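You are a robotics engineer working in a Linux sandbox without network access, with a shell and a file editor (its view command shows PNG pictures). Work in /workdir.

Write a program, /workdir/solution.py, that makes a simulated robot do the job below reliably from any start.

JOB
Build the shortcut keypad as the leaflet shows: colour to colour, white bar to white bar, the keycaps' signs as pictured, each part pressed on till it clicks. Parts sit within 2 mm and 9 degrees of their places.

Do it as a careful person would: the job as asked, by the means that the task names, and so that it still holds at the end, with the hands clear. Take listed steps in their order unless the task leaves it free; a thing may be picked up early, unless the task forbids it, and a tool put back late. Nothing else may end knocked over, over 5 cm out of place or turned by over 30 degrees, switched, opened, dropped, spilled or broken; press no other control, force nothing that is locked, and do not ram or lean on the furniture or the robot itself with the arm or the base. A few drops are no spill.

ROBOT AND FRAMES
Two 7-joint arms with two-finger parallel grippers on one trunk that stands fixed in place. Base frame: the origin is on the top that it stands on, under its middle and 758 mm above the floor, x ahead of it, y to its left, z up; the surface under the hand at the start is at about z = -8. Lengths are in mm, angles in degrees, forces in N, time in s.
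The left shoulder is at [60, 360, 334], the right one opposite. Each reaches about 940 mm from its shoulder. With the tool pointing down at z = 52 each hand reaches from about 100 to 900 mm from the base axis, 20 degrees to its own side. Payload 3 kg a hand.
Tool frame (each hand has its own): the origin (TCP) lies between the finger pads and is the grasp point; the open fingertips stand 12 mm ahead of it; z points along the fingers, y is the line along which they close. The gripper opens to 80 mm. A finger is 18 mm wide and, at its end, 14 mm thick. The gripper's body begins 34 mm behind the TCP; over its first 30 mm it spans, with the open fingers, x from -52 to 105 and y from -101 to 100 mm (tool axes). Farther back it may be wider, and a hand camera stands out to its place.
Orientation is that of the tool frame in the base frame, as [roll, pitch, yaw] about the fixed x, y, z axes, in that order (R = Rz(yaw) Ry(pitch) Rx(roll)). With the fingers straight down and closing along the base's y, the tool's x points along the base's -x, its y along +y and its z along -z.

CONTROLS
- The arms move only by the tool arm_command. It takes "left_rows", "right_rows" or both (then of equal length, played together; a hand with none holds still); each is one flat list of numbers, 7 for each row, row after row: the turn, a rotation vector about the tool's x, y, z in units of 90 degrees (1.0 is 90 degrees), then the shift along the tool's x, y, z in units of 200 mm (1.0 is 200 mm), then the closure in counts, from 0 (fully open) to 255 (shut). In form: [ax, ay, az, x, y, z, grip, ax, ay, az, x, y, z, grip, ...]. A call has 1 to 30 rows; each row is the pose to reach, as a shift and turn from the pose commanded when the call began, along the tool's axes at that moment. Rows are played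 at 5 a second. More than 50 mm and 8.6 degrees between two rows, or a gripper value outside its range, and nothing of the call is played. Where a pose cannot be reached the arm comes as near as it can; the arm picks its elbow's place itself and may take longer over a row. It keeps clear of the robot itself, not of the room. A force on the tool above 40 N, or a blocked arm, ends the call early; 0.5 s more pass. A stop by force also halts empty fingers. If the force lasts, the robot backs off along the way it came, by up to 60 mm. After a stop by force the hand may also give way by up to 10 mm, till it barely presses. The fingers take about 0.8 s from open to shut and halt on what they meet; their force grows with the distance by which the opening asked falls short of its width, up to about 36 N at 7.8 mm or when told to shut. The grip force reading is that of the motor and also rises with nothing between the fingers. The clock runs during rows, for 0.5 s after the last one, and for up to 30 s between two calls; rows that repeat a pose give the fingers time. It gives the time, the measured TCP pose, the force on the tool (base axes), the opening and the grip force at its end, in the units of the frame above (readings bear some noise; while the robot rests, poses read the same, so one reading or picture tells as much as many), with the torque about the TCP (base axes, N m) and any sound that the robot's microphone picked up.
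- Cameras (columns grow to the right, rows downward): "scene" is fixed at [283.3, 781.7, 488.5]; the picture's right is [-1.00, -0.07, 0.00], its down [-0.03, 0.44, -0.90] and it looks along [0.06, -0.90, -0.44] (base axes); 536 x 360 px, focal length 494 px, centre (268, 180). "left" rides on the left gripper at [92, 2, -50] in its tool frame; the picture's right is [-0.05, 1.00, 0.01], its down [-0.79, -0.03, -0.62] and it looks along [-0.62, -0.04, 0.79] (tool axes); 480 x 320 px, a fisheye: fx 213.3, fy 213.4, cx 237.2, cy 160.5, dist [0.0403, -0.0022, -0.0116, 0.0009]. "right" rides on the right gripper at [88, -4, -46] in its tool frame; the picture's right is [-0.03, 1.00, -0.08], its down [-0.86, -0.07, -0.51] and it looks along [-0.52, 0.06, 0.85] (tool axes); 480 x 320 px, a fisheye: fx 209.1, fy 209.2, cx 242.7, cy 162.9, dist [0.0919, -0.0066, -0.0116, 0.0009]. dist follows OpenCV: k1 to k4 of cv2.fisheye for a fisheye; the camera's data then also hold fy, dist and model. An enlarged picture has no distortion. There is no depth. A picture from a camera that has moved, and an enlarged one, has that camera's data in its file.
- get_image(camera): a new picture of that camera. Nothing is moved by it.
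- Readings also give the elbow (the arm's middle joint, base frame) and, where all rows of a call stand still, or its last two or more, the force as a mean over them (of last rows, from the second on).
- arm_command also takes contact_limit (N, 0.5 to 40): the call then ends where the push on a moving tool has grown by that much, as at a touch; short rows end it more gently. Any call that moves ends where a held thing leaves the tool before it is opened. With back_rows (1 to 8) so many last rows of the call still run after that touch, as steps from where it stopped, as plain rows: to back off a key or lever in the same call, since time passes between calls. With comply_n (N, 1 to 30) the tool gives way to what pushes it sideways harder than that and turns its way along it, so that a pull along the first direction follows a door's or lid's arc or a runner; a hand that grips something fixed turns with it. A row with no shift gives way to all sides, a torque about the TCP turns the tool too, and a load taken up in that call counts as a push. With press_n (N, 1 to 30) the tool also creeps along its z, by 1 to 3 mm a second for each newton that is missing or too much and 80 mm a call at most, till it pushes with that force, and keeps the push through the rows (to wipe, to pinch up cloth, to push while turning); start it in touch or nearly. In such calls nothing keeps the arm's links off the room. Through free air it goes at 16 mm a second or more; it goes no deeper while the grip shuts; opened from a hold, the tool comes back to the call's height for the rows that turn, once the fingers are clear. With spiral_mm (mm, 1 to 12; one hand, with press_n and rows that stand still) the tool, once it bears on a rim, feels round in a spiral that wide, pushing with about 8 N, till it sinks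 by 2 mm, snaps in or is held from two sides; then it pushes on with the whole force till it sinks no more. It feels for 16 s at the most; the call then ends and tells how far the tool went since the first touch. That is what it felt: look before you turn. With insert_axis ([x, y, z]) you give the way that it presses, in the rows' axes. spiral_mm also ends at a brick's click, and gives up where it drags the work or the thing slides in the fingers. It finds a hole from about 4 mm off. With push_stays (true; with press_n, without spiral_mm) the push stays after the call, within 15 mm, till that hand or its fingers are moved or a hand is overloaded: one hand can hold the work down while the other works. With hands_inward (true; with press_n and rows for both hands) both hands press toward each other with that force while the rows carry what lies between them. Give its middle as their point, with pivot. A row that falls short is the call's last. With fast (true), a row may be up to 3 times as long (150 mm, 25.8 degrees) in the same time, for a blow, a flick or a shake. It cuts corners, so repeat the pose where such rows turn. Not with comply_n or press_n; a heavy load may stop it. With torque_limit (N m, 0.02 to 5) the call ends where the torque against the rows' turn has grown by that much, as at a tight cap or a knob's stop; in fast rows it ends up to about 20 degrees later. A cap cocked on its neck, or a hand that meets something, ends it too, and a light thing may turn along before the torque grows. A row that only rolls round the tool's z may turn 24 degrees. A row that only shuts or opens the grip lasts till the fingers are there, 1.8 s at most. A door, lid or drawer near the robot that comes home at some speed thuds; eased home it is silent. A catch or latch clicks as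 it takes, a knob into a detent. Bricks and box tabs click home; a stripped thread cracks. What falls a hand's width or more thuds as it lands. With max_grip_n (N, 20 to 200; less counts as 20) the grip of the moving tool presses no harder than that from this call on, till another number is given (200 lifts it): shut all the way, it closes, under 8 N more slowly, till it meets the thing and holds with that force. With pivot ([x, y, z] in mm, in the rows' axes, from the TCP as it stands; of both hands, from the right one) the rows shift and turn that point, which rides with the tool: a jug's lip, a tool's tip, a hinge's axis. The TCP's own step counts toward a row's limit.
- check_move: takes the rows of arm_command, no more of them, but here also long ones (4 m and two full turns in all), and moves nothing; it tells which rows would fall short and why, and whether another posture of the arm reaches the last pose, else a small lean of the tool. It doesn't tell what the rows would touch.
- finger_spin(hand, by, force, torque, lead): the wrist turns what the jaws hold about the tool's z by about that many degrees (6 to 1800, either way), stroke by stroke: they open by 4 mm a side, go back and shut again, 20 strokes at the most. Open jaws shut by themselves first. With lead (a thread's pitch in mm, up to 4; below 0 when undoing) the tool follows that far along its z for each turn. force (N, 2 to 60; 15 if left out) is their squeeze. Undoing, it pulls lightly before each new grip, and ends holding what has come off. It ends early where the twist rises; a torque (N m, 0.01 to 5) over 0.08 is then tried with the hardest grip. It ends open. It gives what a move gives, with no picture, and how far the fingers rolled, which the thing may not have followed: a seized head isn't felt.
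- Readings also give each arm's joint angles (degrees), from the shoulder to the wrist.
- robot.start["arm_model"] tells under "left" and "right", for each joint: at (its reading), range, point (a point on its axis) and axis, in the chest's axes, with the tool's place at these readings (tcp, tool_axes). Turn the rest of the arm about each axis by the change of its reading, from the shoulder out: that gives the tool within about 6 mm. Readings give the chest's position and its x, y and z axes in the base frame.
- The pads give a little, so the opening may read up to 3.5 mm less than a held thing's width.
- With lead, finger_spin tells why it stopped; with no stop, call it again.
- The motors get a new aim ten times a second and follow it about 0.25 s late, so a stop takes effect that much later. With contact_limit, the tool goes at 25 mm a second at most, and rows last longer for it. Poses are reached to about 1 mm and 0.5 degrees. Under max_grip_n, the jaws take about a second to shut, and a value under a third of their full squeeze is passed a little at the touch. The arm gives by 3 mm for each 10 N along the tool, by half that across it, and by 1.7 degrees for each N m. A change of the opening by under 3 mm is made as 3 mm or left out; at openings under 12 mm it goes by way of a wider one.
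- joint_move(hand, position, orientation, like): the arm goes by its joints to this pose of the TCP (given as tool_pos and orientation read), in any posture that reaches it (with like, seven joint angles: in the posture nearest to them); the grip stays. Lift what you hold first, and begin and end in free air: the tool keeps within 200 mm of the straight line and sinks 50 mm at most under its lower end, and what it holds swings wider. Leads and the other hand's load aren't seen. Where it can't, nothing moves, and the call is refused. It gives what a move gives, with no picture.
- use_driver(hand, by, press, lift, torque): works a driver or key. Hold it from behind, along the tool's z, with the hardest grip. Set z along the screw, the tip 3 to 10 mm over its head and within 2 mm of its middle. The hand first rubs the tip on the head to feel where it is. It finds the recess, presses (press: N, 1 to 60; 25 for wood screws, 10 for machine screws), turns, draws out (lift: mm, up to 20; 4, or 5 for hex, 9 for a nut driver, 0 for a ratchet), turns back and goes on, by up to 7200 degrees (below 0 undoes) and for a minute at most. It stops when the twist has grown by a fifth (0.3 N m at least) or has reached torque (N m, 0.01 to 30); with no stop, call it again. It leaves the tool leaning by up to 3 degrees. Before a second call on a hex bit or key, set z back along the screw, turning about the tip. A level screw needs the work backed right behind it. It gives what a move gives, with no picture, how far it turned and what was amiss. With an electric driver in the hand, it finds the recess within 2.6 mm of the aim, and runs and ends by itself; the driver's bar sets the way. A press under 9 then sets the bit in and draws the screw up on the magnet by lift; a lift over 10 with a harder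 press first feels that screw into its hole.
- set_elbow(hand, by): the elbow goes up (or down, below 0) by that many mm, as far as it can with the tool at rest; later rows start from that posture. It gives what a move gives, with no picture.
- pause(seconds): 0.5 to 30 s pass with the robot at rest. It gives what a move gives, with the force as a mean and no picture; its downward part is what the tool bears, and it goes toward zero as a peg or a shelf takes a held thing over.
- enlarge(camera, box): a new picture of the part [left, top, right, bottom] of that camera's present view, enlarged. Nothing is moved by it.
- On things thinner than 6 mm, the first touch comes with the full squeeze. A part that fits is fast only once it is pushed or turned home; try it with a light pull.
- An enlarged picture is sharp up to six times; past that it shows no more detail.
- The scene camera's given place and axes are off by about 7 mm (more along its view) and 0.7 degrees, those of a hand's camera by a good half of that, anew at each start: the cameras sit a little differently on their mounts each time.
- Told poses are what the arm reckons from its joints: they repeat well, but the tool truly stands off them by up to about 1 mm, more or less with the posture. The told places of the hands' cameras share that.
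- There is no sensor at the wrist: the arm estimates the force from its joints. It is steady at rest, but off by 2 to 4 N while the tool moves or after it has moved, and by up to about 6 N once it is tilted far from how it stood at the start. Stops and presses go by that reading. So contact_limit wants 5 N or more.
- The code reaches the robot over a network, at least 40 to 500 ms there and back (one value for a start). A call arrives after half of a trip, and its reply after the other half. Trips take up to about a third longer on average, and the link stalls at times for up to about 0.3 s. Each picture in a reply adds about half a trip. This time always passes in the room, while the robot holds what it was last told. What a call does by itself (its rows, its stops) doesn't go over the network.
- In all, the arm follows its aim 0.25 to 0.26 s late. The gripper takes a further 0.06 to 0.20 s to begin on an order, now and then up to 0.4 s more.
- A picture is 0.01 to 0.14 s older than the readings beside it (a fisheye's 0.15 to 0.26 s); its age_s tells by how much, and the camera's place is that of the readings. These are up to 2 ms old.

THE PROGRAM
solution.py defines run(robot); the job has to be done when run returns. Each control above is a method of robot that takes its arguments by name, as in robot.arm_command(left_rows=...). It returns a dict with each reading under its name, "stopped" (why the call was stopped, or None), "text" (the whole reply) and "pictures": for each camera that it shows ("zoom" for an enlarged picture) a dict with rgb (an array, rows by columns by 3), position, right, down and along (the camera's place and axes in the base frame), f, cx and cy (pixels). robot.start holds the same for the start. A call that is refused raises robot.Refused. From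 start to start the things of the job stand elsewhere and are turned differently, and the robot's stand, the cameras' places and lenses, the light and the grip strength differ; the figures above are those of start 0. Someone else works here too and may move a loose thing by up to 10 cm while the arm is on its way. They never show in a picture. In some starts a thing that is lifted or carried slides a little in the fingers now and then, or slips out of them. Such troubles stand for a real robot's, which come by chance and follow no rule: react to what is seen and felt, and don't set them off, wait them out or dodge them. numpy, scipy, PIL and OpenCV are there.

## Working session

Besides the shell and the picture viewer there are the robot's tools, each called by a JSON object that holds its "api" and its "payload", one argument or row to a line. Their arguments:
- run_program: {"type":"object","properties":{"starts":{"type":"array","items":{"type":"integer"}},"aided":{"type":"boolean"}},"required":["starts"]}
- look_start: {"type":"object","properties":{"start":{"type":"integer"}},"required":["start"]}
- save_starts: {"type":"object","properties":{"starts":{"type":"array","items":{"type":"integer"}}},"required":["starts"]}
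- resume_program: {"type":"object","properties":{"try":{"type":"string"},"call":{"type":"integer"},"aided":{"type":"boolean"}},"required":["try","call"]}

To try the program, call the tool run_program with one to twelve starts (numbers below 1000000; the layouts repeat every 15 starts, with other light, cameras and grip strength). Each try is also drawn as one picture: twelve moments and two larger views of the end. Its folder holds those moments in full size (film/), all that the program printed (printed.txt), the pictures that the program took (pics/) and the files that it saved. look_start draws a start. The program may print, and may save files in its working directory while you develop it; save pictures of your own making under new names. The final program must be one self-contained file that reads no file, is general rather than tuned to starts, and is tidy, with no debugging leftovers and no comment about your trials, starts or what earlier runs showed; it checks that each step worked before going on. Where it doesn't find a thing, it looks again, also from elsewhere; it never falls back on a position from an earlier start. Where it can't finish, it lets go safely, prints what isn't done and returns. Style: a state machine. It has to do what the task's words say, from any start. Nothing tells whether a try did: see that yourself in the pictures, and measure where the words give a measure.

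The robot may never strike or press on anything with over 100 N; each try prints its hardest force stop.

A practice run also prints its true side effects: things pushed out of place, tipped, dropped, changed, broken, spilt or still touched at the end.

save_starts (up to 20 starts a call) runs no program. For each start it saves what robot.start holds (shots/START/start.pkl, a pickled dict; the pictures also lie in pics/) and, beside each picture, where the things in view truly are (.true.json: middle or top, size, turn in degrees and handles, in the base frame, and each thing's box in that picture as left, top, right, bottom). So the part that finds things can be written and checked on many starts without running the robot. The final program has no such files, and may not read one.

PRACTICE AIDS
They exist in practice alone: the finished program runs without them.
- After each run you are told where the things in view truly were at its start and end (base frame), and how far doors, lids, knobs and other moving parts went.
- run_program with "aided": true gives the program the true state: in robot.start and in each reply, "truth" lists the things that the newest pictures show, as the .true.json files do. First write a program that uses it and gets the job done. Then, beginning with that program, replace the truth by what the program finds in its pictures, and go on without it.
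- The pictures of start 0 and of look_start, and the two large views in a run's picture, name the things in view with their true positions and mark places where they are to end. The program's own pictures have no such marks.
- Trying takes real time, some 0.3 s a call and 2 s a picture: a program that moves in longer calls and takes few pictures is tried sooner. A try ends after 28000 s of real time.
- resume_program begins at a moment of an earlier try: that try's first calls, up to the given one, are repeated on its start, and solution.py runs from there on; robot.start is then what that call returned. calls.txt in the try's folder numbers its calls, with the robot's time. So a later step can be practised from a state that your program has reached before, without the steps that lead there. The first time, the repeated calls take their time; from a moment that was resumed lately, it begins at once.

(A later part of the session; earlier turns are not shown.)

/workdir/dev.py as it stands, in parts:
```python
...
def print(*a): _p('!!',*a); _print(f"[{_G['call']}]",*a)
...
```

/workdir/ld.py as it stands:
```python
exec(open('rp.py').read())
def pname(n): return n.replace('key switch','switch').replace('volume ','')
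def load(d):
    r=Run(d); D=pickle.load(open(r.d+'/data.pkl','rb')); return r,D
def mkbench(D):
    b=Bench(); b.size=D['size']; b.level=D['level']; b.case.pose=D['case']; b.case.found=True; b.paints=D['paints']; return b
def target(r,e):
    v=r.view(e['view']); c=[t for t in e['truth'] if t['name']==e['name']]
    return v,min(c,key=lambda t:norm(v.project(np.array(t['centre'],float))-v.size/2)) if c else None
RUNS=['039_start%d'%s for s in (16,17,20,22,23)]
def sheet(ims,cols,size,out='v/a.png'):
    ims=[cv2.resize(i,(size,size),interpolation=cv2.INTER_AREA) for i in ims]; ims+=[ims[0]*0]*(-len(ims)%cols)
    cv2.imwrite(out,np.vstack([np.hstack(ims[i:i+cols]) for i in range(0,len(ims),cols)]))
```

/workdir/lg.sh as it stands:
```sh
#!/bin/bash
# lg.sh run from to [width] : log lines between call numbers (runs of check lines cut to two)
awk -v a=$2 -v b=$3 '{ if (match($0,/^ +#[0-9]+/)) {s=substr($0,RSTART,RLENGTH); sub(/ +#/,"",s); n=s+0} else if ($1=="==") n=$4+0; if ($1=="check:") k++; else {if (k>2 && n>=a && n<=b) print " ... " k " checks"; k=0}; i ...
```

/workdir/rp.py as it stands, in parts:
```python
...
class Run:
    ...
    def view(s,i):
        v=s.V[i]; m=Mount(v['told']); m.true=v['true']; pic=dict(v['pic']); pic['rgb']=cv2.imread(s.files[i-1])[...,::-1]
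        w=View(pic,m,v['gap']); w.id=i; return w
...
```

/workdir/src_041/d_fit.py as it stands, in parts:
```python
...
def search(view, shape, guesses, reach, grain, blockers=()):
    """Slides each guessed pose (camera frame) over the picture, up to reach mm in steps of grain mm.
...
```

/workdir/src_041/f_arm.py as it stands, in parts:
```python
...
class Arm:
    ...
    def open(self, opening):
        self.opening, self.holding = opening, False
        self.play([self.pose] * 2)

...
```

{"api": "run_program", "payload": {
  "starts": [99,102,90,104,91,93]
}}

```text
start 99: the program ran to its end; ended at 922 s after 750 calls; force stops 0; side effects: none; picture: runs/042_start99/film.png
truly, at the start (base frame, mm): keypad case middle [212.0, 258.0, 7.0], turned -162.0 degrees; red key switch middle [296.0, 113.0, 22.0], turned -158.0 degrees; red keycap middle [292.0, -15.0, 20.0], turned 76.0 degrees; green key switch middle [247.0, 81.0, 22.0], turned -86.0 degrees; green keycap middle [238.0, 111.0, 20.0], turned -167.0 degrees; yellow key switch middle [235.0, -31.0, 22.0], turned -134.0 degrees; yellow keycap middle [304.0, 27.0, 20.0], turned 106.0 degrees; blue key switch middle [174.0, 13.0, 22.0], turned -176.0 degrees; blue keycap middle [249.0, -72.0, 20.0], turned 11.0 degrees; orange key switch middle [247.0, 30.0, 22.0], turned 43.0 degrees; orange keycap middle [196.0, 115.0, 20.0], turned 155.0 degrees; purple key switch middle [301.0, 63.0, 22.0], turned 82.0 degrees; purple keycap middle [181.0, -19.0, 20.0], turned 23.0 degrees; volume knob middle [190.0, -49.0, 22.0], turned -128.0 degrees; volume knob middle [186.0, 79.0, 22.0], turned -169.0 degrees; display middle [293.0, -63.0, 22.0], turned 92.0 degrees
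truly, at the end (base frame, mm): keypad case middle [230.0, 235.0, 7.0], turned -146.0 degrees; red key switch middle [276.0, 262.0, 13.0], turned -146.0 degrees; red keycap middle [276.0, 262.0, 23.0], turned 33.0 degrees; green key switch middle [250.0, 244.0, 13.0], turned -146.0 degrees; green keycap middle [250.0, 244.0, 23.0], turned -146.0 degrees; yellow keycap middle [224.0, 226.0, 23.0], turned -146.0 degrees; blue keycap middle [253.0, 296.0, 23.0], turned 33.0 degrees; orange keycap middle [227.0, 279.0, 23.0], turned -146.0 degrees; purple key switch middle [201.0, 261.0, 13.0], turned -147.0 degrees; purple keycap middle [201.0, 261.0, 23.0], turned 34.0 degrees; volume knob middle [171.0, 229.0, 21.0], turned -125.0 degrees; volume knob middle [203.0, 182.0, 21.0], turned -105.0 degrees; display middle [273.0, 210.0, 12.0], turned -146.0 degrees; keypad parts board middle [235.0, 25.0, 5.0], turned -88.0 degrees; laptop lid middle [293.0, 534.0, 6.0], turned to -0.0 degrees (shut 0.0, open 110.0); laptop middle [293.0, 534.0, -3.0], turned -89.0 degrees
truly, parts that move: laptop lid turns from 0 (shut) to 110 (open) degrees: -0 at the start, -0 to -0 on the way, -0 at the end
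[521] Setback in approach: the red keycap is not where it was
[750] The keypad is built.
['calibrate', 'find_case', 'survey', 'push:yellow switch', 'push:yellow switch', 'push:red switch', 'push:orange switch', 'push:orange switch', 'survey'] pics 179 real 1155

start 102: the program ran to its end; ended at 1014 s after 729 calls; force stops 0; side effects: none; picture: runs/042_start102/film.png
truly, at the start (base frame, mm): keypad case middle [259.0, 300.0, 15.0], turned 136.0 degrees; red keycap middle [197.0, -61.0, 27.0], turned -114.0 degrees; green key switch middle [290.0, 138.0, 29.0], turned -69.0 degrees; green keycap middle [267.0, 15.0, 27.0], turned 8.0 degrees; yellow keycap middle [309.0, 33.0, 27.0], turned 46.0 degrees; blue key switch middle [294.0, 100.0, 29.0], turned 0.0 degrees; blue keycap middle [302.0, 69.0, 27.0], turned 99.0 degrees; purple keycap middle [238.0, 134.0, 27.0], turned 139.0 degrees; volume knob middle [186.0, 92.0, 30.0], turned -166.0 degrees; volume knob middle [267.0, -42.0, 30.0], turned 1.0 degrees; display middle [321.0, -32.0, 29.0], turned 78.0 degrees; keypad leaflet middle [529.0, 207.0, 128.0], turned -82.0 degrees; pencil middle [554.0, -80.0, 73.0], turned 106.0 degrees; pencil middle [570.0, -109.0, 73.0], turned -74.0 degrees; pen pot middle [562.0, -94.0, 47.0], turned -67.0 degrees; eraser middle [471.0, 588.0, 4.0], turned -105.0 degrees
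truly, at the end (base frame, mm): keypad case middle [283.0, 284.0, 15.0], turned 127.0 degrees; red keycap middle [312.0, 240.0, 30.0], turned -54.0 degrees; green key switch middle [293.0, 265.0, 21.0], turned 127.0 degrees; green keycap middle [293.0, 265.0, 30.0], turned 127.0 degrees; yellow keycap middle [274.0, 289.0, 30.0], turned -53.0 degrees; blue key switch middle [344.0, 264.0, 21.0], turned 127.0 degrees; blue keycap middle [344.0, 264.0, 30.0], turned -53.0 degrees; orange keycap middle [326.0, 289.0, 30.0], turned 37.0 degrees; purple keycap middle [307.0, 314.0, 30.0], turned 127.0 degrees; volume knob middle [274.0, 341.0, 29.0], turned -98.0 degrees; volume knob middle [229.0, 308.0, 29.0], turned 82.0 degrees; display middle [261.0, 241.0, 20.0], turned 127.0 degrees; keypad parts board middle [244.0, 48.0, 13.0], turned -85.0 degrees; keypad leaflet middle [529.0, 207.0, 128.0], turned -82.0 degrees
truly, parts that move: right mouse button slides from 0 (shut) to 1 (open) mm: -0 at the start, -0 to -0 on the way, -0 at the end; wide desk drawer slides from 0 (shut) to 340 (open) mm: 0 at the start, 0 to 0 on the way, 0 at the end; laptop lid turns from 0 (shut) to 110 (open) degrees: -0 at the start, -0 to -0 on the way, -0 at the end; notebook cover turns from 0 (shut) to 170 (open) degrees: -0 at the start, -0 to -0 on the way, -0 at the end
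[729] The keypad is built.
['calibrate', 'find_case', 'survey', 'push:display', 'push:yellow switch', 'set_down:green switch', 'push:green switch', 'push:red switch', 'find_case', 'push:purple switch', 'push:blue switch'] pics 170 real 1220

start 90: the program ran to its end; ended at 1017 s after 757 calls; force stops 0; side effects: none; picture: runs/042_start90/film.png
truly, at the start (base frame, mm): keypad case middle [241.0, 143.0, 8.0], turned -107.0 degrees; red key switch middle [150.0, -74.0, 23.0], turned -109.0 degrees; red keycap middle [281.0, -14.0, 21.0], turned -119.0 degrees; green key switch middle [193.0, -131.0, 23.0], turned 162.0 degrees; green keycap middle [155.0, -26.0, 21.0], turned -110.0 degrees; yellow key switch middle [260.0, -55.0, 23.0], turned 73.0 degrees; yellow keycap middle [202.0, -90.0, 21.0], turned -6.0 degrees; blue key switch middle [132.0, -131.0, 23.0], turned 36.0 degrees; blue keycap middle [236.0, -111.0, 21.0], turned -83.0 degrees; orange key switch middle [168.0, 9.0, 23.0], turned 7.0 degrees; orange keycap middle [206.0, -48.0, 21.0], turned -53.0 degrees; purple key switch middle [223.0, -13.0, 23.0], turned 19.0 degrees; purple keycap middle [251.0, -152.0, 21.0], turned -170.0 degrees; volume knob middle [132.0, -166.0, 23.0], turned 83.0 degrees; volume knob middle [176.0, -199.0, 23.0], turned -13.0 degrees; display middle [242.0, -206.0, 22.0], turned 84.0 degrees
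truly, at the end (base frame, mm): keypad case middle [241.0, 143.0, 8.0], turned -107.0 degrees; red keycap middle [261.0, 192.0, 24.0], turned -107.0 degrees; green keycap middle [251.0, 162.0, 24.0], turned -107.0 degrees; volume knob middle [254.0, 84.0, 22.0], turned 95.0 degrees; volume knob middle [200.0, 101.0, 22.0], turned -1.0 degrees; display middle [290.0, 150.0, 13.0], turned -106.0 degrees; keypad leaflet middle [568.0, -15.0, 118.0], turned -109.0 degrees; keypad parts board middle [195.0, -103.0, 6.0], turned -103.0 degrees; laptop lid middle [394.0, 395.0, 7.0], turned to -0.0 degrees (shut 0.0, open 110.0); laptop middle [394.0, 395.0, -2.0], turned -100.0 degrees
truly, parts that move: laptop lid turns from 0 (shut) to 110 (open) degrees: -0 at the start, -0 to -0 on the way, -0 at the end
[433] Setback in push: the blue switch does not click
[757] The keypad is built.
['calibrate', 'survey', 'push:orange switch', 'calibrate', 'push:blue switch', 'push:blue switch', 'push:blue switch', 'push:blue switch', 'push:blue switch', 'set_down:green keycap'] pics 171 real 1172

start 104: the program ran to its end; ended at 674 s after 508 calls; force stops 0; side effects: none; picture: runs/042_start104/film.png
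truly, at the start (base frame, mm): keypad case middle [187.0, 101.0, 11.0], turned -95.0 degrees; red key switch middle [200.0, -109.0, 26.0], turned 106.0 degrees; red keycap middle [293.0, -72.0, 24.0], turned 115.0 degrees; green key switch middle [182.0, -79.0, 26.0], turned -54.0 degrees; green keycap middle [244.0, -127.0, 24.0], turned -102.0 degrees; yellow key switch middle [192.0, -26.0, 26.0], turned 83.0 degrees; yellow keycap middle [286.0, -173.0, 24.0], turned -53.0 degrees; blue key switch middle [256.0, -81.0, 26.0], turned 135.0 degrees; blue keycap middle [298.0, -129.0, 24.0], turned 145.0 degrees; orange key switch middle [239.0, -46.0, 26.0], turned 5.0 degrees; orange keycap middle [312.0, -30.0, 24.0], turned -32.0 degrees; purple key switch middle [162.0, -175.0, 26.0], turned -89.0 degrees; purple keycap middle [229.0, -157.0, 24.0], turned 93.0 degrees; volume knob middle [153.0, -216.0, 27.0], turned 120.0 degrees; volume knob middle [203.0, -230.0, 27.0], turned -64.0 degrees; display middle [280.0, -220.0, 26.0], turned 84.0 degrees
truly, at the end (base frame, mm): 
[276] Setback in align: the arm fell short of its pose
[438] Setback in carry: stopped in row 15 (right hand): the held thing left the tool; the commanded pose is now the measured one
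[508] Not fitted: yellow keycap, green keycap, red keycap, purple keycap, orange keycap, blue keycap, knob, knob
['calibrate', 'survey', 'set_down:orange switch', 'calibrate', 'push:blue switch', 'survey'] pics 124 real 856

start 91: the program ran to its end; ended at 1115 s after 742 calls; force stops 0; side effects: none; picture: runs/042_start91/film.png
truly, at the start (base frame, mm): keypad case middle [321.0, -156.0, 6.0], turned 20.0 degrees; red key switch middle [341.0, -360.0, 21.0], turned 16.0 degrees; red keycap middle [396.0, -362.0, 19.0], turned -97.0 degrees; green key switch middle [354.0, -411.0, 21.0], turned -8.0 degrees; green keycap middle [343.0, -321.0, 19.0], turned 154.0 degrees; yellow key switch middle [385.0, -315.0, 21.0], turned 143.0 degrees; yellow keycap middle [332.0, -452.0, 19.0], turned 9.0 degrees; blue key switch middle [415.0, -388.0, 21.0], turned 40.0 degrees; blue keycap middle [432.0, -417.0, 19.0], turned 1.0 degrees; orange key switch middle [382.0, -431.0, 21.0], turned 39.0 degrees; orange keycap middle [289.0, -376.0, 19.0], turned -13.0 degrees; purple key switch middle [285.0, -345.0, 21.0], turned 8.0 degrees; purple keycap middle [319.0, -399.0, 19.0], turned -16.0 degrees; volume knob middle [316.0, -510.0, 21.0], turned 77.0 degrees; volume knob middle [394.0, -488.0, 21.0], turned 37.0 degrees; display middle [432.0, -472.0, 21.0], turned 107.0 degrees
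truly, at the end (base frame, mm): keypad case middle [318.0, -159.0, 6.0], turned 19.0 degrees; red key switch middle [268.0, -172.0, 13.0], turned 19.0 degrees; red keycap middle [268.0, -172.0, 22.0], turned 19.0 degrees; green key switch middle [297.0, -162.0, 13.0], turned 19.0 degrees; green keycap middle [297.0, -162.0, 22.0], turned 18.0 degrees; yellow key switch middle [326.0, -152.0, 13.0], turned 18.0 degrees; yellow keycap middle [326.0, -152.0, 22.0], turned 19.0 degrees; blue key switch middle [281.0, -210.0, 13.0], turned 19.0 degrees; blue keycap middle [281.0, -210.0, 22.0], turned -161.0 degrees; orange key switch middle [310.0, -200.0, 13.0], turned 19.0 degrees; orange keycap middle [310.0, -200.0, 22.0], turned -161.0 degrees; purple keycap middle [339.0, -191.0, 22.0], turned 19.0 degrees; volume knob middle [357.0, -115.0, 20.0], turned 155.0 degrees; volume knob middle [375.0, -168.0, 20.0], turned 58.0 degrees; display middle [284.0, -125.0, 11.0], turned 19.0 degrees; keypad leaflet middle [598.0, -207.0, 116.0], turned -73.0 degrees
[227] Setback in grip: the way down to the purple switch is blocked
[241] Setback in grip: the way down to the purple switch is blocked
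[375] Setback in grip: the way down to the blue switch is blocked
[423] Setback in carry: no way leads there
[604] Setback in carry: stopped in row 9 (right hand): the arm was blocked (arm near the robot's body); the commanded pose is now the measured one
[742] The keypad is built.
['calibrate', 'survey', 'calibrate', 'set_down:blue switch', 'set_down:blue switch', 'set_down:orange keycap'] pics 163 real 1174

start 93: the program ran to its end; ended at 1193 s after 835 calls; force stops 0; side effects: none; picture: runs/042_start93/film.png
truly, at the start (base frame, mm): keypad case middle [260.0, -185.0, 9.0], turned 100.0 degrees; red key switch middle [308.0, -315.0, 24.0], turned 5.0 degrees; red keycap middle [418.0, -397.0, 22.0], turned -143.0 degrees; green key switch middle [371.0, -310.0, 24.0], turned 130.0 degrees; green keycap middle [451.0, -412.0, 22.0], turned -77.0 degrees; yellow key switch middle [335.0, -412.0, 24.0], turned -157.0 degrees; yellow keycap middle [430.0, -291.0, 22.0], turned 135.0 degrees; blue key switch middle [325.0, -371.0, 24.0], turned -46.0 degrees; blue keycap middle [386.0, -432.0, 22.0], turned 132.0 degrees; orange key switch middle [332.0, -442.0, 24.0], turned 86.0 degrees; orange keycap middle [370.0, -344.0, 22.0], turned 88.0 degrees; purple key switch middle [434.0, -343.0, 24.0], turned -159.0 degrees; purple keycap middle [379.0, -376.0, 22.0], turned 100.0 degrees; volume knob middle [339.0, -476.0, 24.0], turned -39.0 degrees; volume knob middle [405.0, -480.0, 24.0], turned -166.0 degrees; display middle [447.0, -469.0, 23.0], turned 100.0 degrees
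truly, at the end (base frame, mm): keypad case middle [259.0, -185.0, 9.0], turned 99.0 degrees; red key switch middle [263.0, -238.0, 15.0], turned 99.0 degrees; red keycap middle [263.0, -238.0, 25.0], turned -81.0 degrees; green key switch middle [258.0, -207.0, 15.0], turned 99.0 degrees; green keycap middle [258.0, -207.0, 25.0], turned 99.0 degrees; yellow key switch middle [253.0, -176.0, 15.0], turned 99.0 degrees; yellow keycap middle [253.0, -176.0, 25.0], turned -81.0 degrees; blue key switch middle [303.0, -231.0, 15.0], turned 99.0 degrees; blue keycap middle [303.0, -231.0, 25.0], turned 99.0 degrees; orange key switch middle [299.0, -200.0, 15.0], turned 99.0 degrees; orange keycap middle [299.0, -200.0, 25.0], turned 99.0 degrees; purple key switch middle [294.0, -170.0, 15.0], turned 99.0 degrees; purple keycap middle [294.0, -170.0, 25.0], turned 99.0 degrees; volume knob middle [277.0, -130.0, 23.0], turned 30.0 degrees; volume knob middle [222.0, -139.0, 23.0], turned -95.0 degrees; display middle [219.0, -213.0, 14.0], turned 99.0 degrees
[162] Setback in grip: the way down to the display is blocked
[172] Setback in grip: the way down to the display is blocked
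[495] Setback in carry: no way leads there
[534] Setback in carry: no way leads there
[561] Setback in carry: stopped in row 9 (right hand): the arm was blocked (arm near the robot's body); the commanded pose is now the measured one
[614] Setback in carry: stopped in row 16 (right hand): the arm was blocked (arm near the robot's body); the commanded pose is now the measured one
[617] Setback in set_down: stopped in row 5 (right hand): the held thing left the tool; the commanded pose is now the measured one
[835] The keypad is built.
['calibrate', 'survey', 'set_down:display', 'calibrate', 'set_down:green keycap', 'set_down:green keycap', 'set_down:green keycap', 'set_down:green keycap', 'set_down:red keycap', 'survey', 'push:knob'] pics 170 real 1287
```

```bash
cd /workdir && ./lg.sh 042_start104 425 510 200 | cut -c1-200 | grep -v "PART " | head -90
```

```text
 #426 4r [336.4, -171.8, 102.6] Fz 1.4 gap 33.0 
 find_loose v107 yellow keycap q=1.00 [ 286.19 -171.27 18.96][ 0. 0. -52.8] d [-0.19 0.13 0. ][ 0. 0. -0.] hue 0.00 tilt 0 under 3.7
 #429 6r [286.0, -170.7, 52.2] Fz 0.5 gap 33.0 [ 35 6 3 173 -8 2 46]
 #430 joint_move [ -4 8 30 169 -48 6 73] [179.0, -326.2, 636.0] 
 find_loose v108 yellow keycap q=0.99 [ 286.01 -171.94 18.94][ 0. 0. -52.8] d [ 0.43 -0.55 -0.01][0. 0. 0.] hue 0.01 tilt 0 under 3.6
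== grip call 431 t=520 real=652 right yellow keycap
 #433 3r [285.8, -171.9, 52.3] Fz 1.0 gap 33.0 
 CENTRE 0.6 [ 286.01 -171.94 32.16] calls 1 first [0.09 1.44] left [-0.21 0.04]
 #434 10r {'contact_limit': 8} [286.2, -172.2, 32.3] Fz 0.3 gap 33.0 
 #435 2r [286.1, -172.3, 32.4] Fz 0.9 gap 22.8 
 #436 4r [286.0, -172.1, 59.8] Fz 0.1 gap 22.8 
== carry call 436 t=527 real=658 right yellow keycap
 #438 21r [208.7, 41.5, 53.9] Fz 2.0 gap 17.2 ['stopped in row 15 (right hand): the held thing left the tool; the commanded pose is now the measured one'] [ 7 31 53 145 -59 29 0]
!! Setback in carry: stopped in row 15 (right hand): the held thing left the tool; the commanded pose is now the measured one
== recover call 438 t=531 real=662 right yellow keycap
 #439 2r [208.4, 41.3, 59.8] Fz -1.2 gap 17.2 
== survey call 439 t=532 real=663 right yellow keycap
 #442 5r [208.5, 41.7, 110.7] Fz -0.2 gap 17.2 
 #443 joint_move [ 23 9 44 150 -14 24 -32] [135.9, -264.9, 636.9] 
 #444 joint_move [ 70 6 -1 150 0 24 -42] [99.9, -251.1, 638.9] 
 #447 18r [246.8, 43.8, 309.9] Fz 1.8 gap 80.0 
 find_loose v110 yellow keycap q=0.73 [186.29 98.82 -5.22][ 0. 0. -4.8] d [ 0.47 6.77 -24.17][ 0. 0. -4.8] hue 0.24 tilt 0 under -20.5
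 find_loose v110 yellow keycap q=0.69 [198.55 11.92 11.01][ 0. 0. 13.2] d [-1.27 -6.13 -7.94][ 0. 0. 13.2] hue 0.03 tilt 0 under -4.3
 find_loose v111 yellow keycap q=0.43 [ 245.25 -110.41 25.51][ 0. 0. 77.7] d [-0.57 1.53 6.57][ 0. 0. 77.7] hue 0.01 tilt 0 under 10.2
== approach call 450 t=542 real=686 right yellow keycap
 PLAN cost 41.8 right yaw 0 rest None grasp 0/12 twist -34 radius 471 hand 99 fingers [21.53 -2.17]
 #453 14r [189.9, 141.2, 92.2] Fz 1.1 gap 21.6 [ 74 23 2 125 -4 44 -6]
 find_loose v112 yellow keycap q=0.59 [186.28 96.03 10.05][ 0. 0. -4.8] d [ 0.22 -2.78 15.28][ 0. 0. -0.1] hue 0.27 tilt 0 under -5.2
== approach call 454 t=557 real=695 right yellow keycap
 PLAN cost 4.1 right yaw 0 rest None grasp 37/0 twist 3 radius 473 hand 99 fingers [27.75 0.6 ]
 #457 8r [159.8, 138.4, 101.9] Fz 0.0 gap 27.6 [ 68 17 10 136 -7 27 -38]
 find_loose v113 yellow keycap q=0.68 [189.04 92.14 25.59][-122. 132.1 0.1] d [ 3.08 -3.64 15.54][-127.5 126.9 0.1] hue 0.01 tilt 180 under -0.3
== approach call 458 t=563 real=706 right yellow keycap
 PLAN cost 19.6 right yaw None rest [204.86 -57.77 29.86][ 90.2 -90.1 53. ] grasp -1/12 twist -34 radius 465 hand 99 fingers [21.53 0.92]
 #461 8r [192.9, 135.2, 112.6] Fz 0.2 gap 21.6 [ 68 15 7 142 4 11 -15]
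 find_loose v114 yellow keycap q=0.55 [191.23 91.57 21.63][-122.3 132. 0.5] d [ 0.41 -2.23 3.97][-0.2 -0.2 -0.2] hue 0.00 tilt 180 under -4.3
 #464 6r [190.6, 85.7, 53.0] Fz 0.5 gap 21.6 [ 66 21 9 150 8 -2 -21]
 find_loose v115 yellow keycap q=0.62 [190.21 79.32 18.37][-18.7 20.1 83. ] d [12.3 0.08 3.2 ][ 1.6 -154.6 -0.2] hue 0.00 tilt 25 under -0.3
== approach call 465 t=577 real=724 right yellow keycap
 PLAN cost 2.9 right yaw None rest [204.89 -62.39 19.47][-0.2 -0.2 89.9] grasp 0/5 twist -34 radius 459 hand 94 fingers [21.56 1.14]
 #468 9r [195.1, 123.5, 76.7] Fz 0.9 gap 21.6 [ 80 32 -5 112 -2 66 -8]
 find_loose v116 yellow keycap q=0.64 [191.16 91.74 29.61][ 120.6 -132.7 0.6] d [ 6.51 0.18 15.46][ -0.1 155.6 0.5] hue 0.01 tilt 179 under 3.6
== approach call 469 t=585 real=735 right yellow keycap
 PLAN cost 18.7 right yaw None rest [200.25 -94.32 29.89][-90. 90.6 -53.6] grasp 7/12 twist 56 radius 471 hand 64 fingers [21.53 1.18]
 #472 16r [147.3, 95.5, 112.3] Fz 0.7 gap 21.6 [ 56 11 21 143 16 28 -112]
 find_loose v117 yellow keycap q=0.58 [193.07 89.94 18.94][ 0. 0. -4.4] d [ 1.48 -2.1 10.68][-125.7 128. -0.6] hue 0.00 tilt 0 under 3.6
== approach call 473 t=594 real=747 right yellow keycap
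 PLAN cost 3.0 right yaw 0 rest None grasp -37/0 twist 20 radius 469 hand 97 fingers [27.75 1.3 ]
 #476 8r [156.2, 123.4, 102.2] Fz -0.2 gap 27.6 [ 73 15 5 139 -3 26 -58]
 find_loose v118 yellow keycap q=0.64 [191.73 93.63 15. ][ 0. 0. -4.5] d [-1.63 3.57 -3.95][ 0. 0. -0.] hue 0.01 tilt 0 under -0.3
== approach call 477 t=600 real=757 right yellow keycap
 PLAN cost 13.8 right yaw 180 rest None grasp -37/0 twist -70 radius 472 hand 94 fingers [27.75 -0.43]
 #480 15r [224.7, 131.5, 102.2] Fz 1.0 gap 27.6 [ 83 18 -11 134 7 29 18]
 find_loose v119 yellow keycap q=0.58 [185.2 94.3 43.04][109.6 -0.4 -6.1] d [-6.56 0.16 28.04][109.5 3.9 -3.1] hue 0.00 tilt 110 under 17.5
== approach call 481 t=609 real=772 right yellow keycap
 PLAN cost 8.2 right yaw None rest [204.99 -58.43 26.54][48.6 0.3 -4.2] grasp 5/82 twist -33 radius 465 hand 99 fingers [27.54 99. ]
 #484 9r [187.1, 136.6, 113.3] Fz 0.7 gap 27.6 [ 74 14 2 143 8 11 -18]
 find_loose v120 yellow keycap q=0.60 [190.31 85.47 32.77][-178.9 7. 0.1] d [ 6.33 -6.42 11.33][71.4 2.8 3.5] hue 0.00 tilt 179 under 6.8
== approach call 485 t=619 real=788 right yellow keycap
 PLAN cost 17.0 right yaw None rest [204.87 -57.81 29.94][120. -0. -0.1] grasp 1/11 twist -33 radius 459 hand 99 fingers [26.53 4.43]
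 #488 4r [194.0, 128.3, 112.5] Fz 0.0 gap 27.6 
 find_loose v121 yellow keycap q=0.75 [176.82 99.41 2.98][133.3 -5.3 116.3] d [-14.51 -12.34 30.02][-0.8 82.3 -0.7] hue 0.00 tilt 98 under -20.5
== approach call 489 t=628 real=801 right yellow keycap
 PLAN cost 15.7 right yaw None rest [ 183.62 -122.39 27.17][135.6 0. 118.3] grasp 0/-70 twist -126 radius 473 hand 99 fingers [21.54 1.27]
 #492 15r [220.5, 96.4, 112.2] Fz -0.7 gap 21.6 [115 16 -41 142 -3 23 83]
 #493 joint_move [ 76 12 -4 142 -26 25 99] [103.0, -218.9, 625.1] 
 find_loose v122 yellow keycap q=0.62 [179.38 95.49 32.25][162.2 -13. 35.7] d [29.39 3.72 -1.12][-12.8 -56.7 -5. ] hue 0.00 tilt 152 under 3.6
== approach call 494 t=639 real=816 right yellow keycap
 PLAN cost 14.4 right yaw None rest [199.82 -61.47 28.96][134.1 -3.3 102.9] grasp -44/26 twist 48 radius 470 hand 89 fingers [22.67 2.82]
 #497 25r [134.6, 104.0, 101.8] Fz 0.8 gap 21.6 [ 38 17 40 142 -24 26 -70]
 #498 joint_move [ 82 12 -1 143 1 24 -88] [82.0, -213.1, 625.0] 
 find_loose v123 yellow keycap q=0.67 [197.62 93.87 45.04][179.8 -6.6 -3.1] d [22.02 0.38 -3.68][ 12.4 -27.1 -5.1] hue 0.01 tilt 178 under 18.9
== approach call 499 t=652 real=835 right yellow keycap
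 PLAN cost 16.9 right yaw None rest [205.04 -57.76 29.93][118.9 -1.2 -2. ] grasp 18/12 twist -32 radius 469 hand 94 fingers [26.52 99. ]
 #502 14r [200.1, 137.5, 112.5] Fz 0.8 gap 26.8 [ 88 16 -11 141 22 12 -29]
 find_loose v124 yellow keycap q=0.57 [187.61 87.57 22.17][ -0. -0. -94.6] d [-8.74 6.97 23.19][-125.9 -126.6 2. ] hue 0.00 tilt 0 under 6.9
== finish call 503 t=663 real=848 right yellow keycap
 #504 2r [200.1, 137.6, 125.4] Fz -0.5 gap 26.8 
 #507 15r [269.6, -32.5, 310.0] Fz 0.2 gap 80.0 
 #508 joint_move [ 48 -15 0 137 21 78 40] [59.1, -362.0, 661.1] 
!! Not fitted: yellow keycap, green keycap, red keycap, purple keycap, orange keycap, blue keycap, knob, knob
```

```bash
cd /workdir && cat > t35.py <<'E'
exec(open('ld.py').read())
r=Run(sys.argv[1]); ims=[]
for i in map(int,sys.argv[4:]):
    f=glob.glob(r.d+f'/o{abs(i):03d}_*.jpg')
    v=r.view(abs(i)); im=cv2.imread(f[-1]) if f and i>0 else cv2.convertScaleAbs(v.rgb[...,::-1].copy(),alpha=min(2.5,110/v.rgb.mean()))
    ims.append(cv2.putText(im,str(i),(5,25),0,.8,(0,255,255),2))
sheet(ims,int(sys.argv[2]),int(sys.argv[3]))
E
python t35.py 042_start104 3 440 109 110 112 113 115 121
```

```text
(no output)
```

View /workdir/v/a.png

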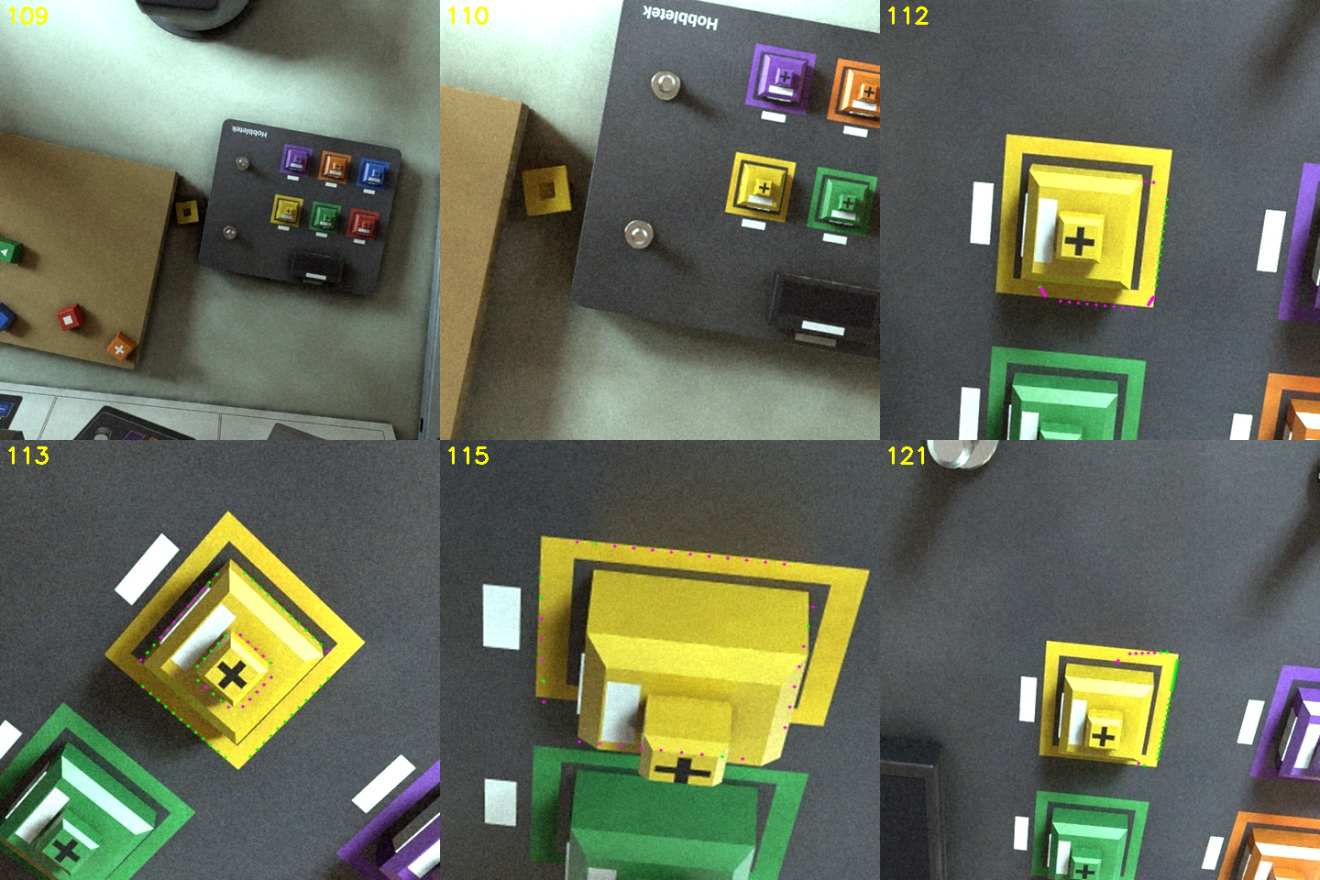

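```bash
cd /workdir && python - <<'E'
import glob,re,collections
C=collections.Counter(); S=[]
for d in sorted(glob.glob('runs/0*')):
    n=int(d[5:8])
    if n<24 or n in(39,40,41): continue
    try: L=open(d+'/log.txt').read().split('\n')
    except: continue
    g=None
    for k,l in enumerate(L):
        if 'PLAN' in l:
            m=re.search(r'grasp (\S+)',l); g=m and m.group(1).replace('-0/','0/').replace('/-0','/0').replace('-37','37')
        if l.startswith('== grip'): kind=l.split()[-1]; C[kind,g]+=1
        if l.startswith('!!') and re.search('left the|not seen in the fingers|slid too far',l): print(d,kind,g,l[3:110])
for k,v in sorted(C.items(),key=str): print(k,v)
E
./lg.sh 042_start93 140 180 170 | grep -v PART; echo; ./lg.sh 042_start93 480 625 150 | grep -vE "PART|CENTRE|find_loose|recover"
```

```text
runs/031_start53 keycap 37/0 Setback in carry: the blue keycap is not seen in the fingers
runs/031_start53 keycap 37/0 Setback in align: the blue keycap is not seen in the fingers
runs/031_start53 keycap 37/0 Setback in align: the blue keycap is not seen in the fingers
runs/031_start53 keycap 37/0 Setback in align: the blue keycap is not seen in the fingers
runs/031_start53 keycap 37/0 Setback in align: the blue keycap is not seen in the fingers
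runs/031_start55 switch 0/0 Setback in carry: stopped in row 6 (left hand): the held thing left the tool; the commanded pose is now the
runs/036_start61 keycap 37/0 Setback in carry: stopped in row 22 (right hand): the held thing left the tool; the commanded pose is now t
runs/042_start104 keycap 37/0 Setback in carry: stopped in row 15 (right hand): the held thing left the tool; the commanded pose is now t
runs/042_start93 keycap 37/0 Setback in set_down: stopped in row 5 (right hand): the held thing left the tool; the commanded pose is now
('display', '0/-12') 3
('display', '0/0') 27
('display', '0/12') 7
('keycap', '0/-12') 3
('keycap', '0/12') 20
('keycap', '37/0') 150
('knob', '-30/0') 19
('knob', '-30/12') 2
('knob', '0/0') 10
('knob', '0/12') 2
('knob', '30/0') 14
('knob', '30/12') 1
('switch', '0/-12') 4
('switch', '0/0') 157
('switch', '0/12') 48
 #142 9r [254.2, -231.9, 88.7] Fz 2.5 gap 80.1 
 #143 joint_move [ 72 39 2 97 -6 59 -14] [141.0, 110.0, 528.2] 
 find v30 case q=1.00 [ 260.9 -211.63 6.29][-0.6 -0.4 99.7] d [ -7.2 -1.16 -17.88][-0.6 0.2 0.1] 
 settle v30 case q=1.00 [ 260.89 -211.63 6.28][-0.7 -0.5 99.7] d [ 0. 0.01 -0.01][-0.1 0. 0. ] 
 #147 10r [261.5, -219.0, 83.1] Fz 1.8 gap 80.1 
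 find v31 case q=0.97 [ 265.28 -209.91 8.22][-0.3 -0.7 99.9] d [ -6.59 -10.99 -13.13][-0.6 -0.2 0.2] 
 settle v31 case q=0.97 [ 265.29 -209.92 8.19][-0.3 -0.8 99.9] d [-0.01 -0.01 -0.03][-0.1 -0. 0. ] 
 #151 9r [232.9, -216.8, 143.4] Fz 0.9 gap 80.1 
 find v32 case q=1.00 [ 266.15 -204.45 8.12][ 0.4 -0.6 99.9] d [ 3.86 -16.17 -22.18][-0.1 -0.6 0. ] 
 settle v32 case q=1.00 [ 266.16 -204.45 8.11][ 0.5 -0.6 99.9] d [-0. -0.01 -0.02][-0. -0. 0.] 
 TOUCH 0.88 12.5
 CAL 6 [ 0.62 -2.41 -6.89][ 0.1 -0.6 -0.4] 1.0034593103685314 12.501380833688598
== approach call 152 t=234 real=244 left display
 PLAN cost 1.6 left yaw 0 rest None grasp 0/-12 twist 24 radius 749 hand 88 fingers [49.61 8.1 ]
 #155 15r [335.2, -384.6, 109.5] Fz 1.8 gap 50.0 [ 64 55 8 70 -3 44 -20]
 find_loose v33 display q=0.86 [ 336.8 -336.54 16.12][ 0. 0. 179.4] d [-0.85 -0.11 -3.52][ 0.4 -0.2 -0.8] hue 0.00 tilt 0 under 3.6
 #158 6r [337.6, -335.1, 49.6] Fz 1.8 gap 50.0 [ 62 53 7 85 -2 32 -24]
 find_loose v34 display q=0.80 [ 336.34 -336.34 16.12][ 0. 0. 179.5] d [ 0.47 -0.19 0. ][0. 0. 0.1] hue 0.00 tilt 0 under 3.6
== grip call 159 t=243 real=253 left display
 #161 3r [336.2, -335.6, 50.1] Fz 2.9 gap 50.0 
 CENTRE 0.6 [ 336.35 -335.15 37.35] calls 1 first [1.25 0.05] left [-0.15 -0.45]
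 #162 10r {'contact_limit': 8} [336.0, -335.7, 39.0] Fz 6.1 gap 50.0 
!! Setback in grip: the way down to the display is blocked
== recover call 162 t=248 real=258 left display
 #163 3r [336.4, -335.4, 55.9] Fz 1.5 gap 50.0 
== approach call 163 t=250 real=260 left display
 PLAN cost 5.7 left yaw 0 rest None grasp 0/-12 twist 23 radius 748 hand 87 fingers [49.61 5.22]
 #166 6r [336.0, -383.4, 109.8] Fz 1.6 gap 50.0 [ 64 55 8 71 -2 43 -22]
 find_loose v35 display q=0.86 [ 336.83 -336.78 16.12][ 0. 0. 179.4] d [-0.5 0.43 -0. ][ 0. 0. -0.1] hue 0.00 tilt 0 under 3.6
 #169 6r [336.7, -335.8, 49.7] Fz 2.6 gap 50.0 [ 61 53 8 84 -2 32 -23]
 find_loose v36 display q=0.69 [ 336.7 -336.6 16.12][ 0. 0. 179.6] d [ 0.13 -0.17 0.01][0. 0. 0.2] hue 0.00 tilt 0 under 3.6
== grip call 170 t=256 real=275 left display
 CENTRE 0.6 [ 336.71 -335.41 37.36] calls 0 first [-0.01 -0.39] left [-0.01 -0.39]
 #172 10r {'contact_limit': 8} [336.9, -335.7, 39.2] Fz 5.9 gap 50.0 
!! Setback in grip: the way down to the display is blocked
== recover call 172 t=268 real=284 left display
 #173 3r [336.7, -335.4, 55.2] Fz 2.2 gap 50.0 
== approach call 173 t=269 real=287 left display
 PLAN cost 4.7 left yaw 0 rest None grasp 0/12 twist -67 radius 749 hand 94 fingers [23.39 1. ]
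 #176 15r [286.0, -336.1, 89.3] Fz 2.2 gap 24.0 [ 63 50 14 82 -30 50 -89]
 #177 joint_move [ 73 48 2 83 -18 47 -95] [145.1, 82.1, 482.0] 
 find_loose v37 display q=0.93 [ 336.29 -336.43 16.12][ 0. 0. 179.3] d [ 0.42 -0.17 -0. ][ 0. 0. -0.3] hue 0.00 tilt 0 under 3.6
 #180 5r [334.7, -335.7, 49.2] Fz 1.0 gap 24.0 [ 69 55 2 77 -18 45 -98]
 find_loose v38 display q=1.00 [ 336.56 -336.59 16.15][ 0. 0. 179.4] d [-0.27 0.16 0.03][0. 0. 0.] hue 0.00 tilt 0 under 3.6

 #496 2r [340.5, -407.2, 58.1] Fz -0.7 gap 23.1 
== set_down call 496 t=738 real=819 right green keycap
 #498 4r [340.6, -406.8, 44.4] Fz 0.7 gap 23.1 
 #499 10r {'contact_limit': 8} [340.3, -407.3, 28.7] Fz 0.9 gap 23.1 [-34 14 8 166 -68 2 41]
 #500 2r [340.3, -407.4, 28.6] Fz -0.1 gap 33.2 
 #501 4r [340.2, -407.1, 57.3] Fz -1.1 gap 33.2 
== approach call 501 t=746 real=832 right green keycap
 PLAN cost 0.5 right yaw 0 rest None grasp -37/0 twist -109 radius 284 hand 95 fingers [32.59 8.84]
 #504 6r [405.4, -418.2, 108.0] Fz -1.9 gap 33.2 [-59 -5 53 165 12 19 -18]
 #505 joint_move [-12 -3 2 165 0 19 -9] [124.0, -370.0, 654.1] 
 #508 13r [354.0, -455.6, 99.5] Fz -1.1 gap 33.2 [-22 -7 5 172 3 15 54]
 #511 6r [340.2, -407.6, 49.6] Fz -0.5 gap 33.2 [-22 6 4 173 -27 1 83]
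 #512 joint_move [-45 8 21 170 -52 4 101] [165.0, -424.1, 636.9] 
== grip call 513 t=765 real=851 right green keycap
 #515 3r [339.4, -408.1, 49.3] Fz -0.7 gap 33.2 
 #516 10r {'contact_limit': 8} [339.5, -407.8, 29.6] Fz 0.7 gap 33.2 
 #517 2r [339.5, -407.9, 29.5] Fz 0.7 gap 22.8 
 #518 4r [339.2, -408.2, 57.7] Fz -1.2 gap 22.8 
== carry call 518 t=773 real=859 right green keycap
 check (row 1: the arm would meet the robot's body; short by 12.0 mm and 8.0 degrees; another posture of
 check (row 13: the arm would meet the robot's body; short by 45.0 mm and 0.0 degrees; another posture of the arm reaches the last pose)
 ... 16 checks
!! Setback in carry: no way leads there
 #535 2r [339.3, -407.9, 57.6] Fz -1.3 gap 22.8 
== set_down call 535 t=781 real=878 right green keycap
 check (row 1: the arm would meet the robot's body; short by 20.0 mm and 7.0 degrees; another posture of the arm reaches the last pose)
 #538 14r [320.1, -331.5, 45.6] Fz 0.2 gap 22.8 [-30 8 18 171 -66 3 99]
 #539 10r {'contact_limit': 8} [320.0, -332.0, 29.7] Fz 0.6 gap 22.8 [-25 14 11 166 -85 3 116]
 #540 2r [320.0, -332.0, 29.7] Fz 0.6 gap 32.8 
 #541 4r [320.3, -332.9, 50.1] Fz -0.8 gap 32.8 
== approach call 541 t=791 real=890 right green keycap
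 PLAN cost 1.4 right yaw 0 rest None grasp 0/12 twist -60 radius 256 hand 99 fingers [26.41 41.24]
 check (row 1: the arm would meet the robot's body; short by 24.0 mm and 0.0 degrees; another posture of the arm reaches the last pose)
 check (row 1: the arm would meet the robot's body; short by 24.0 mm and 0.0 degrees; another posture of the arm reaches the last pose)
 ... 8 checks
 #551 14r [314.4, -330.6, 49.2] Fz -0.3 gap 26.9 [-70 10 65 171 -27 19 31]
 #554 4r [314.5, -330.7, 49.2] Fz -0.7 gap 26.9 
== grip call 555 t=801 real=899 right green keycap
 #557 10r {'contact_limit': 8} [314.9, -330.8, 31.8] Fz -1.0 gap 26.9 
 #558 2r [314.9, -330.9, 31.7] Fz -1.0 gap 16.0 
 #559 4r [314.5, -330.8, 57.4] Fz -1.0 gap 16.0 
== carry call 559 t=808 real=905 right green keycap
 #561 17r [291.6, -265.4, 54.4] Fz -0.4 gap 16.0 ["stopped in row 9 (right hand): the arm was blocked (arm near the robot's body); the commanded pose 
!! Setback in carry: stopped in row 9 (right hand): the arm was blocked (arm near the robot's body); the commanded pose is now the measured one
 #562 2r [291.6, -265.5, 57.4] Fz 0.0 gap 16.0 
== set_down call 562 t=814 real=912 right green keycap
 #564 9r [407.4, -315.6, 47.8] Fz 0.8 gap 16.0 [-32 15 34 155 -18 26 20]
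 #565 10r {'contact_limit': 8} [407.0, -316.0, 31.6] Fz 1.0 gap 16.0 ['stopped in row 10 (right hand): the force on the tool changed by as much as was
 #566 2r [407.0, -316.0, 31.6] Fz 0.9 gap 25.8 
 #567 4r [406.4, -315.9, 57.1] Fz -1.2 gap 25.8 
== approach call 567 t=823 real=923 right green keycap
 PLAN cost 1.7 right yaw 0 rest None grasp 0/-12 twist -52 radius 360 hand 58 fingers [26.41 25.7 ]
 #570 7r [467.1, -316.0, 110.0] Fz -0.7 gap 25.8 [-29 5 29 160 -29 5 29]
 #573 6r [417.6, -316.2, 49.7] Fz 1.0 gap 25.8 [ -10 17 2 151 -107 -1 99]
== grip call 574 t=830 real=929 right green keycap
 #576 3r [418.6, -315.6, 49.8] Fz -0.9 gap 25.8 
 #577 10r {'contact_limit': 8} [418.9, -316.3, 30.5] Fz -0.2 gap 25.8 
 #578 2r [419.0, -316.0, 30.6] Fz -0.1 gap 16.2 
 #579 4r [419.3, -315.4, 57.7] Fz -2.6 gap 16.2 
== carry call 579 t=838 real=935 right green keycap
 #581 16r [256.6, -200.4, 52.6] Fz -0.9 gap 16.2 [ -6 18 22 155 -146 -9 63]
 find v111 case q=0.90 [ 259.25 -205.49 12.5 ][-0. 0. 99.7] d [-0.16 -0.18 0. ][0. 0. 0.] 
 find_held v112 green keycap q=0.98 [ 257.53 -206.28 38.08][-0.2 2. 99.8] d [-0.12 0.17 -0.28][0.6 1.2 0.2] hue 0.00 tilt 2 under 25.2
== align call 584 t=843 real=943 right green keycap
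 #585 4r [259.0, -198.9, 39.4] Fz -0.9 gap 16.2 
 find v113 case q=0.97 [ 259.2 -205.53 12.51][-0. 0. 99.7] d [-0.03 0.05 0.01][0. 0. 0.] 
 find_held v114 green keycap q=0.99 [ 259.9 -204.22 24.9 ][ 0.3 -0.1 100. ] d [ 0.43 -0.01 -0.17][ 0.1 -0.1 0. ] hue 0.00 tilt 0 under 12.3
 #588 3r [257.5, -199.5, 39.4] Fz -0.6 gap 16.2 
 #589 3r [258.5, -199.8, 39.6] Fz -1.1 gap 16.2 
 #590 3r [258.3, -200.6, 39.5] Fz -1.0 gap 16.2 
== insert call 590 t=852 real=952 right green keycap
 #591 7r [258.3, -200.2, 34.8] Fz 1.3 gap 16.2 
== press call 591 t=854 real=955 right green keycap
 #592 4r [258.1, -200.3, 34.4] Fz 7.3 gap 16.2 
 #593 4r [258.2, -200.0, 33.4] Fz 13.8 gap 16.2 ['heard: snap'] 
 #594 5r [258.3, -200.0, 33.3] Fz -0.8 gap 16.3 
 #595 2r [258.3, -200.0, 33.3] Fz -0.8 gap 24.3 
 #596 4r [258.3, -200.1, 57.3] Fz -2.3 gap 24.3 
== check call 596 t=863 real=967 right green keycap
 find v115 case q=0.92 [ 259.25 -206.55 12.58][ 0. 0. 99.7] d [-1.01 0.12 0.08][0. 0. 0.1] 
 settle v116 green keycap q=0.95 [ 259.22 -206.08 19.25][ 0. 0. 100.] d [ 0.46 -0.05 -0.13][0. 0. 0.3] hue 0.00 tilt 0 under 6.7
 settle v116 green keycap q=0.95 [ 259.22 -206.1 19.26][ 0. 0. 100.] d [ 0.45 -0.04 -0.92][0. 0. 0.3] hue 0.00 tilt 0 under 6.7
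 settle v116 green keycap q=0.95 [ 259.22 -206.1 19.26][ 0. 0. 100.] d [ 0.44 -0.04 -1.71][0. 0. 0.3] hue 0.00 tilt 0 under 6.8
 settle v116 green keycap q=0.95 [ 259.22 -206.12 19.27][ 0. 0. 100.] d [ 0.43 -0.04 -2.5 ][0. 0. 0.3] hue 0.00 tilt 0 under 6.8
 settle v116 green keycap q=0.19 [ 259.67 -207.75 22.78][ 0. 0. 98.2] d [-1.25 -0.21 0.21][ 0. 0. -1.6] hue 0.00 tilt 0 under 10.3
 STAND green keycap 0.17 [ 0.46 -0.05 -0.13][0. 0. 0.3]
== approach call 598 t=863 real=969 right red keycap
 PLAN cost 2.2 right yaw 90 rest None grasp 37/0 twist -55 radius 360 hand 40 fingers [32.59 10.23]
 check (row 13: joint 6, 7 at its end; short by 18.0 mm and 7.0 degrees; another posture of the arm reaches the last pose)
 check (row 13: joint 6, 7 at its end; short by 10.0 mm and 4.0 degrees; another posture of the arm reaches the last pose)
 ... 3 checks
 #603 18r [416.9, -397.4, 50.0] Fz -0.5 gap 32.3 [-34 13 20 161 -30 8 32]
 #606 4r [417.5, -398.0, 49.9] Fz -1.2 gap 32.3 
== grip call 607 t=873 real=976 right red keycap
 #609 3r [418.1, -396.9, 49.8] Fz -1.4 gap 32.3 
 #610 10r {'contact_limit': 8} [418.3, -396.8, 29.0] Fz -0.7 gap 32.3 
 #611 2r [418.3, -396.9, 29.0] Fz -0.8 gap 23.0 
 #612 4r [418.4, -396.6, 57.6] Fz -2.2 gap 23.0 
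== carry call 612 t=882 real=982 right red keycap
 #614 23r [311.3, -283.6, 54.1] Fz 0.1 gap 23.0 ["stopped in row 16 (right hand): the arm was blocked (arm near the robot's body); the commanded pose 
!! Setback in carry: stopped in row 16 (right hand): the arm was blocked (arm near the robot's body); the commanded pose is now the measured one
 #615 2r [311.5, -283.8, 53.9] Fz -0.6 gap 23.0 
== set_down call 615 t=887 real=988 right red keycap
 #617 15r [348.0, -300.1, 52.3] Fz -0.3 gap 17.2 ['stopped in row 5 (right hand): the held thing left the tool; the commanded pose is now the measured
!! Setback in set_down: stopped in row 5 (right hand): the held thing left the tool; the commanded pose is now the measured one
 #618 2r [347.9, -299.7, 57.2] Fz -0.5 gap 17.2 
== survey call 618 t=890 real=991 right red keycap
 #621 12r [348.2, -320.1, 299.8] Fz 0.4 gap 79.7 
 #622 joint_move [ 6 -25 0 147 3 86 5] [-0.9, -366.1, 655.0] 
== approach call 624 t=897 real=998 right red keycap
 PLAN cost 2.3 right yaw 180 rest None grasp 37/0 twist 1 radius 281 hand 84 fingers [32.59 25.14]
```

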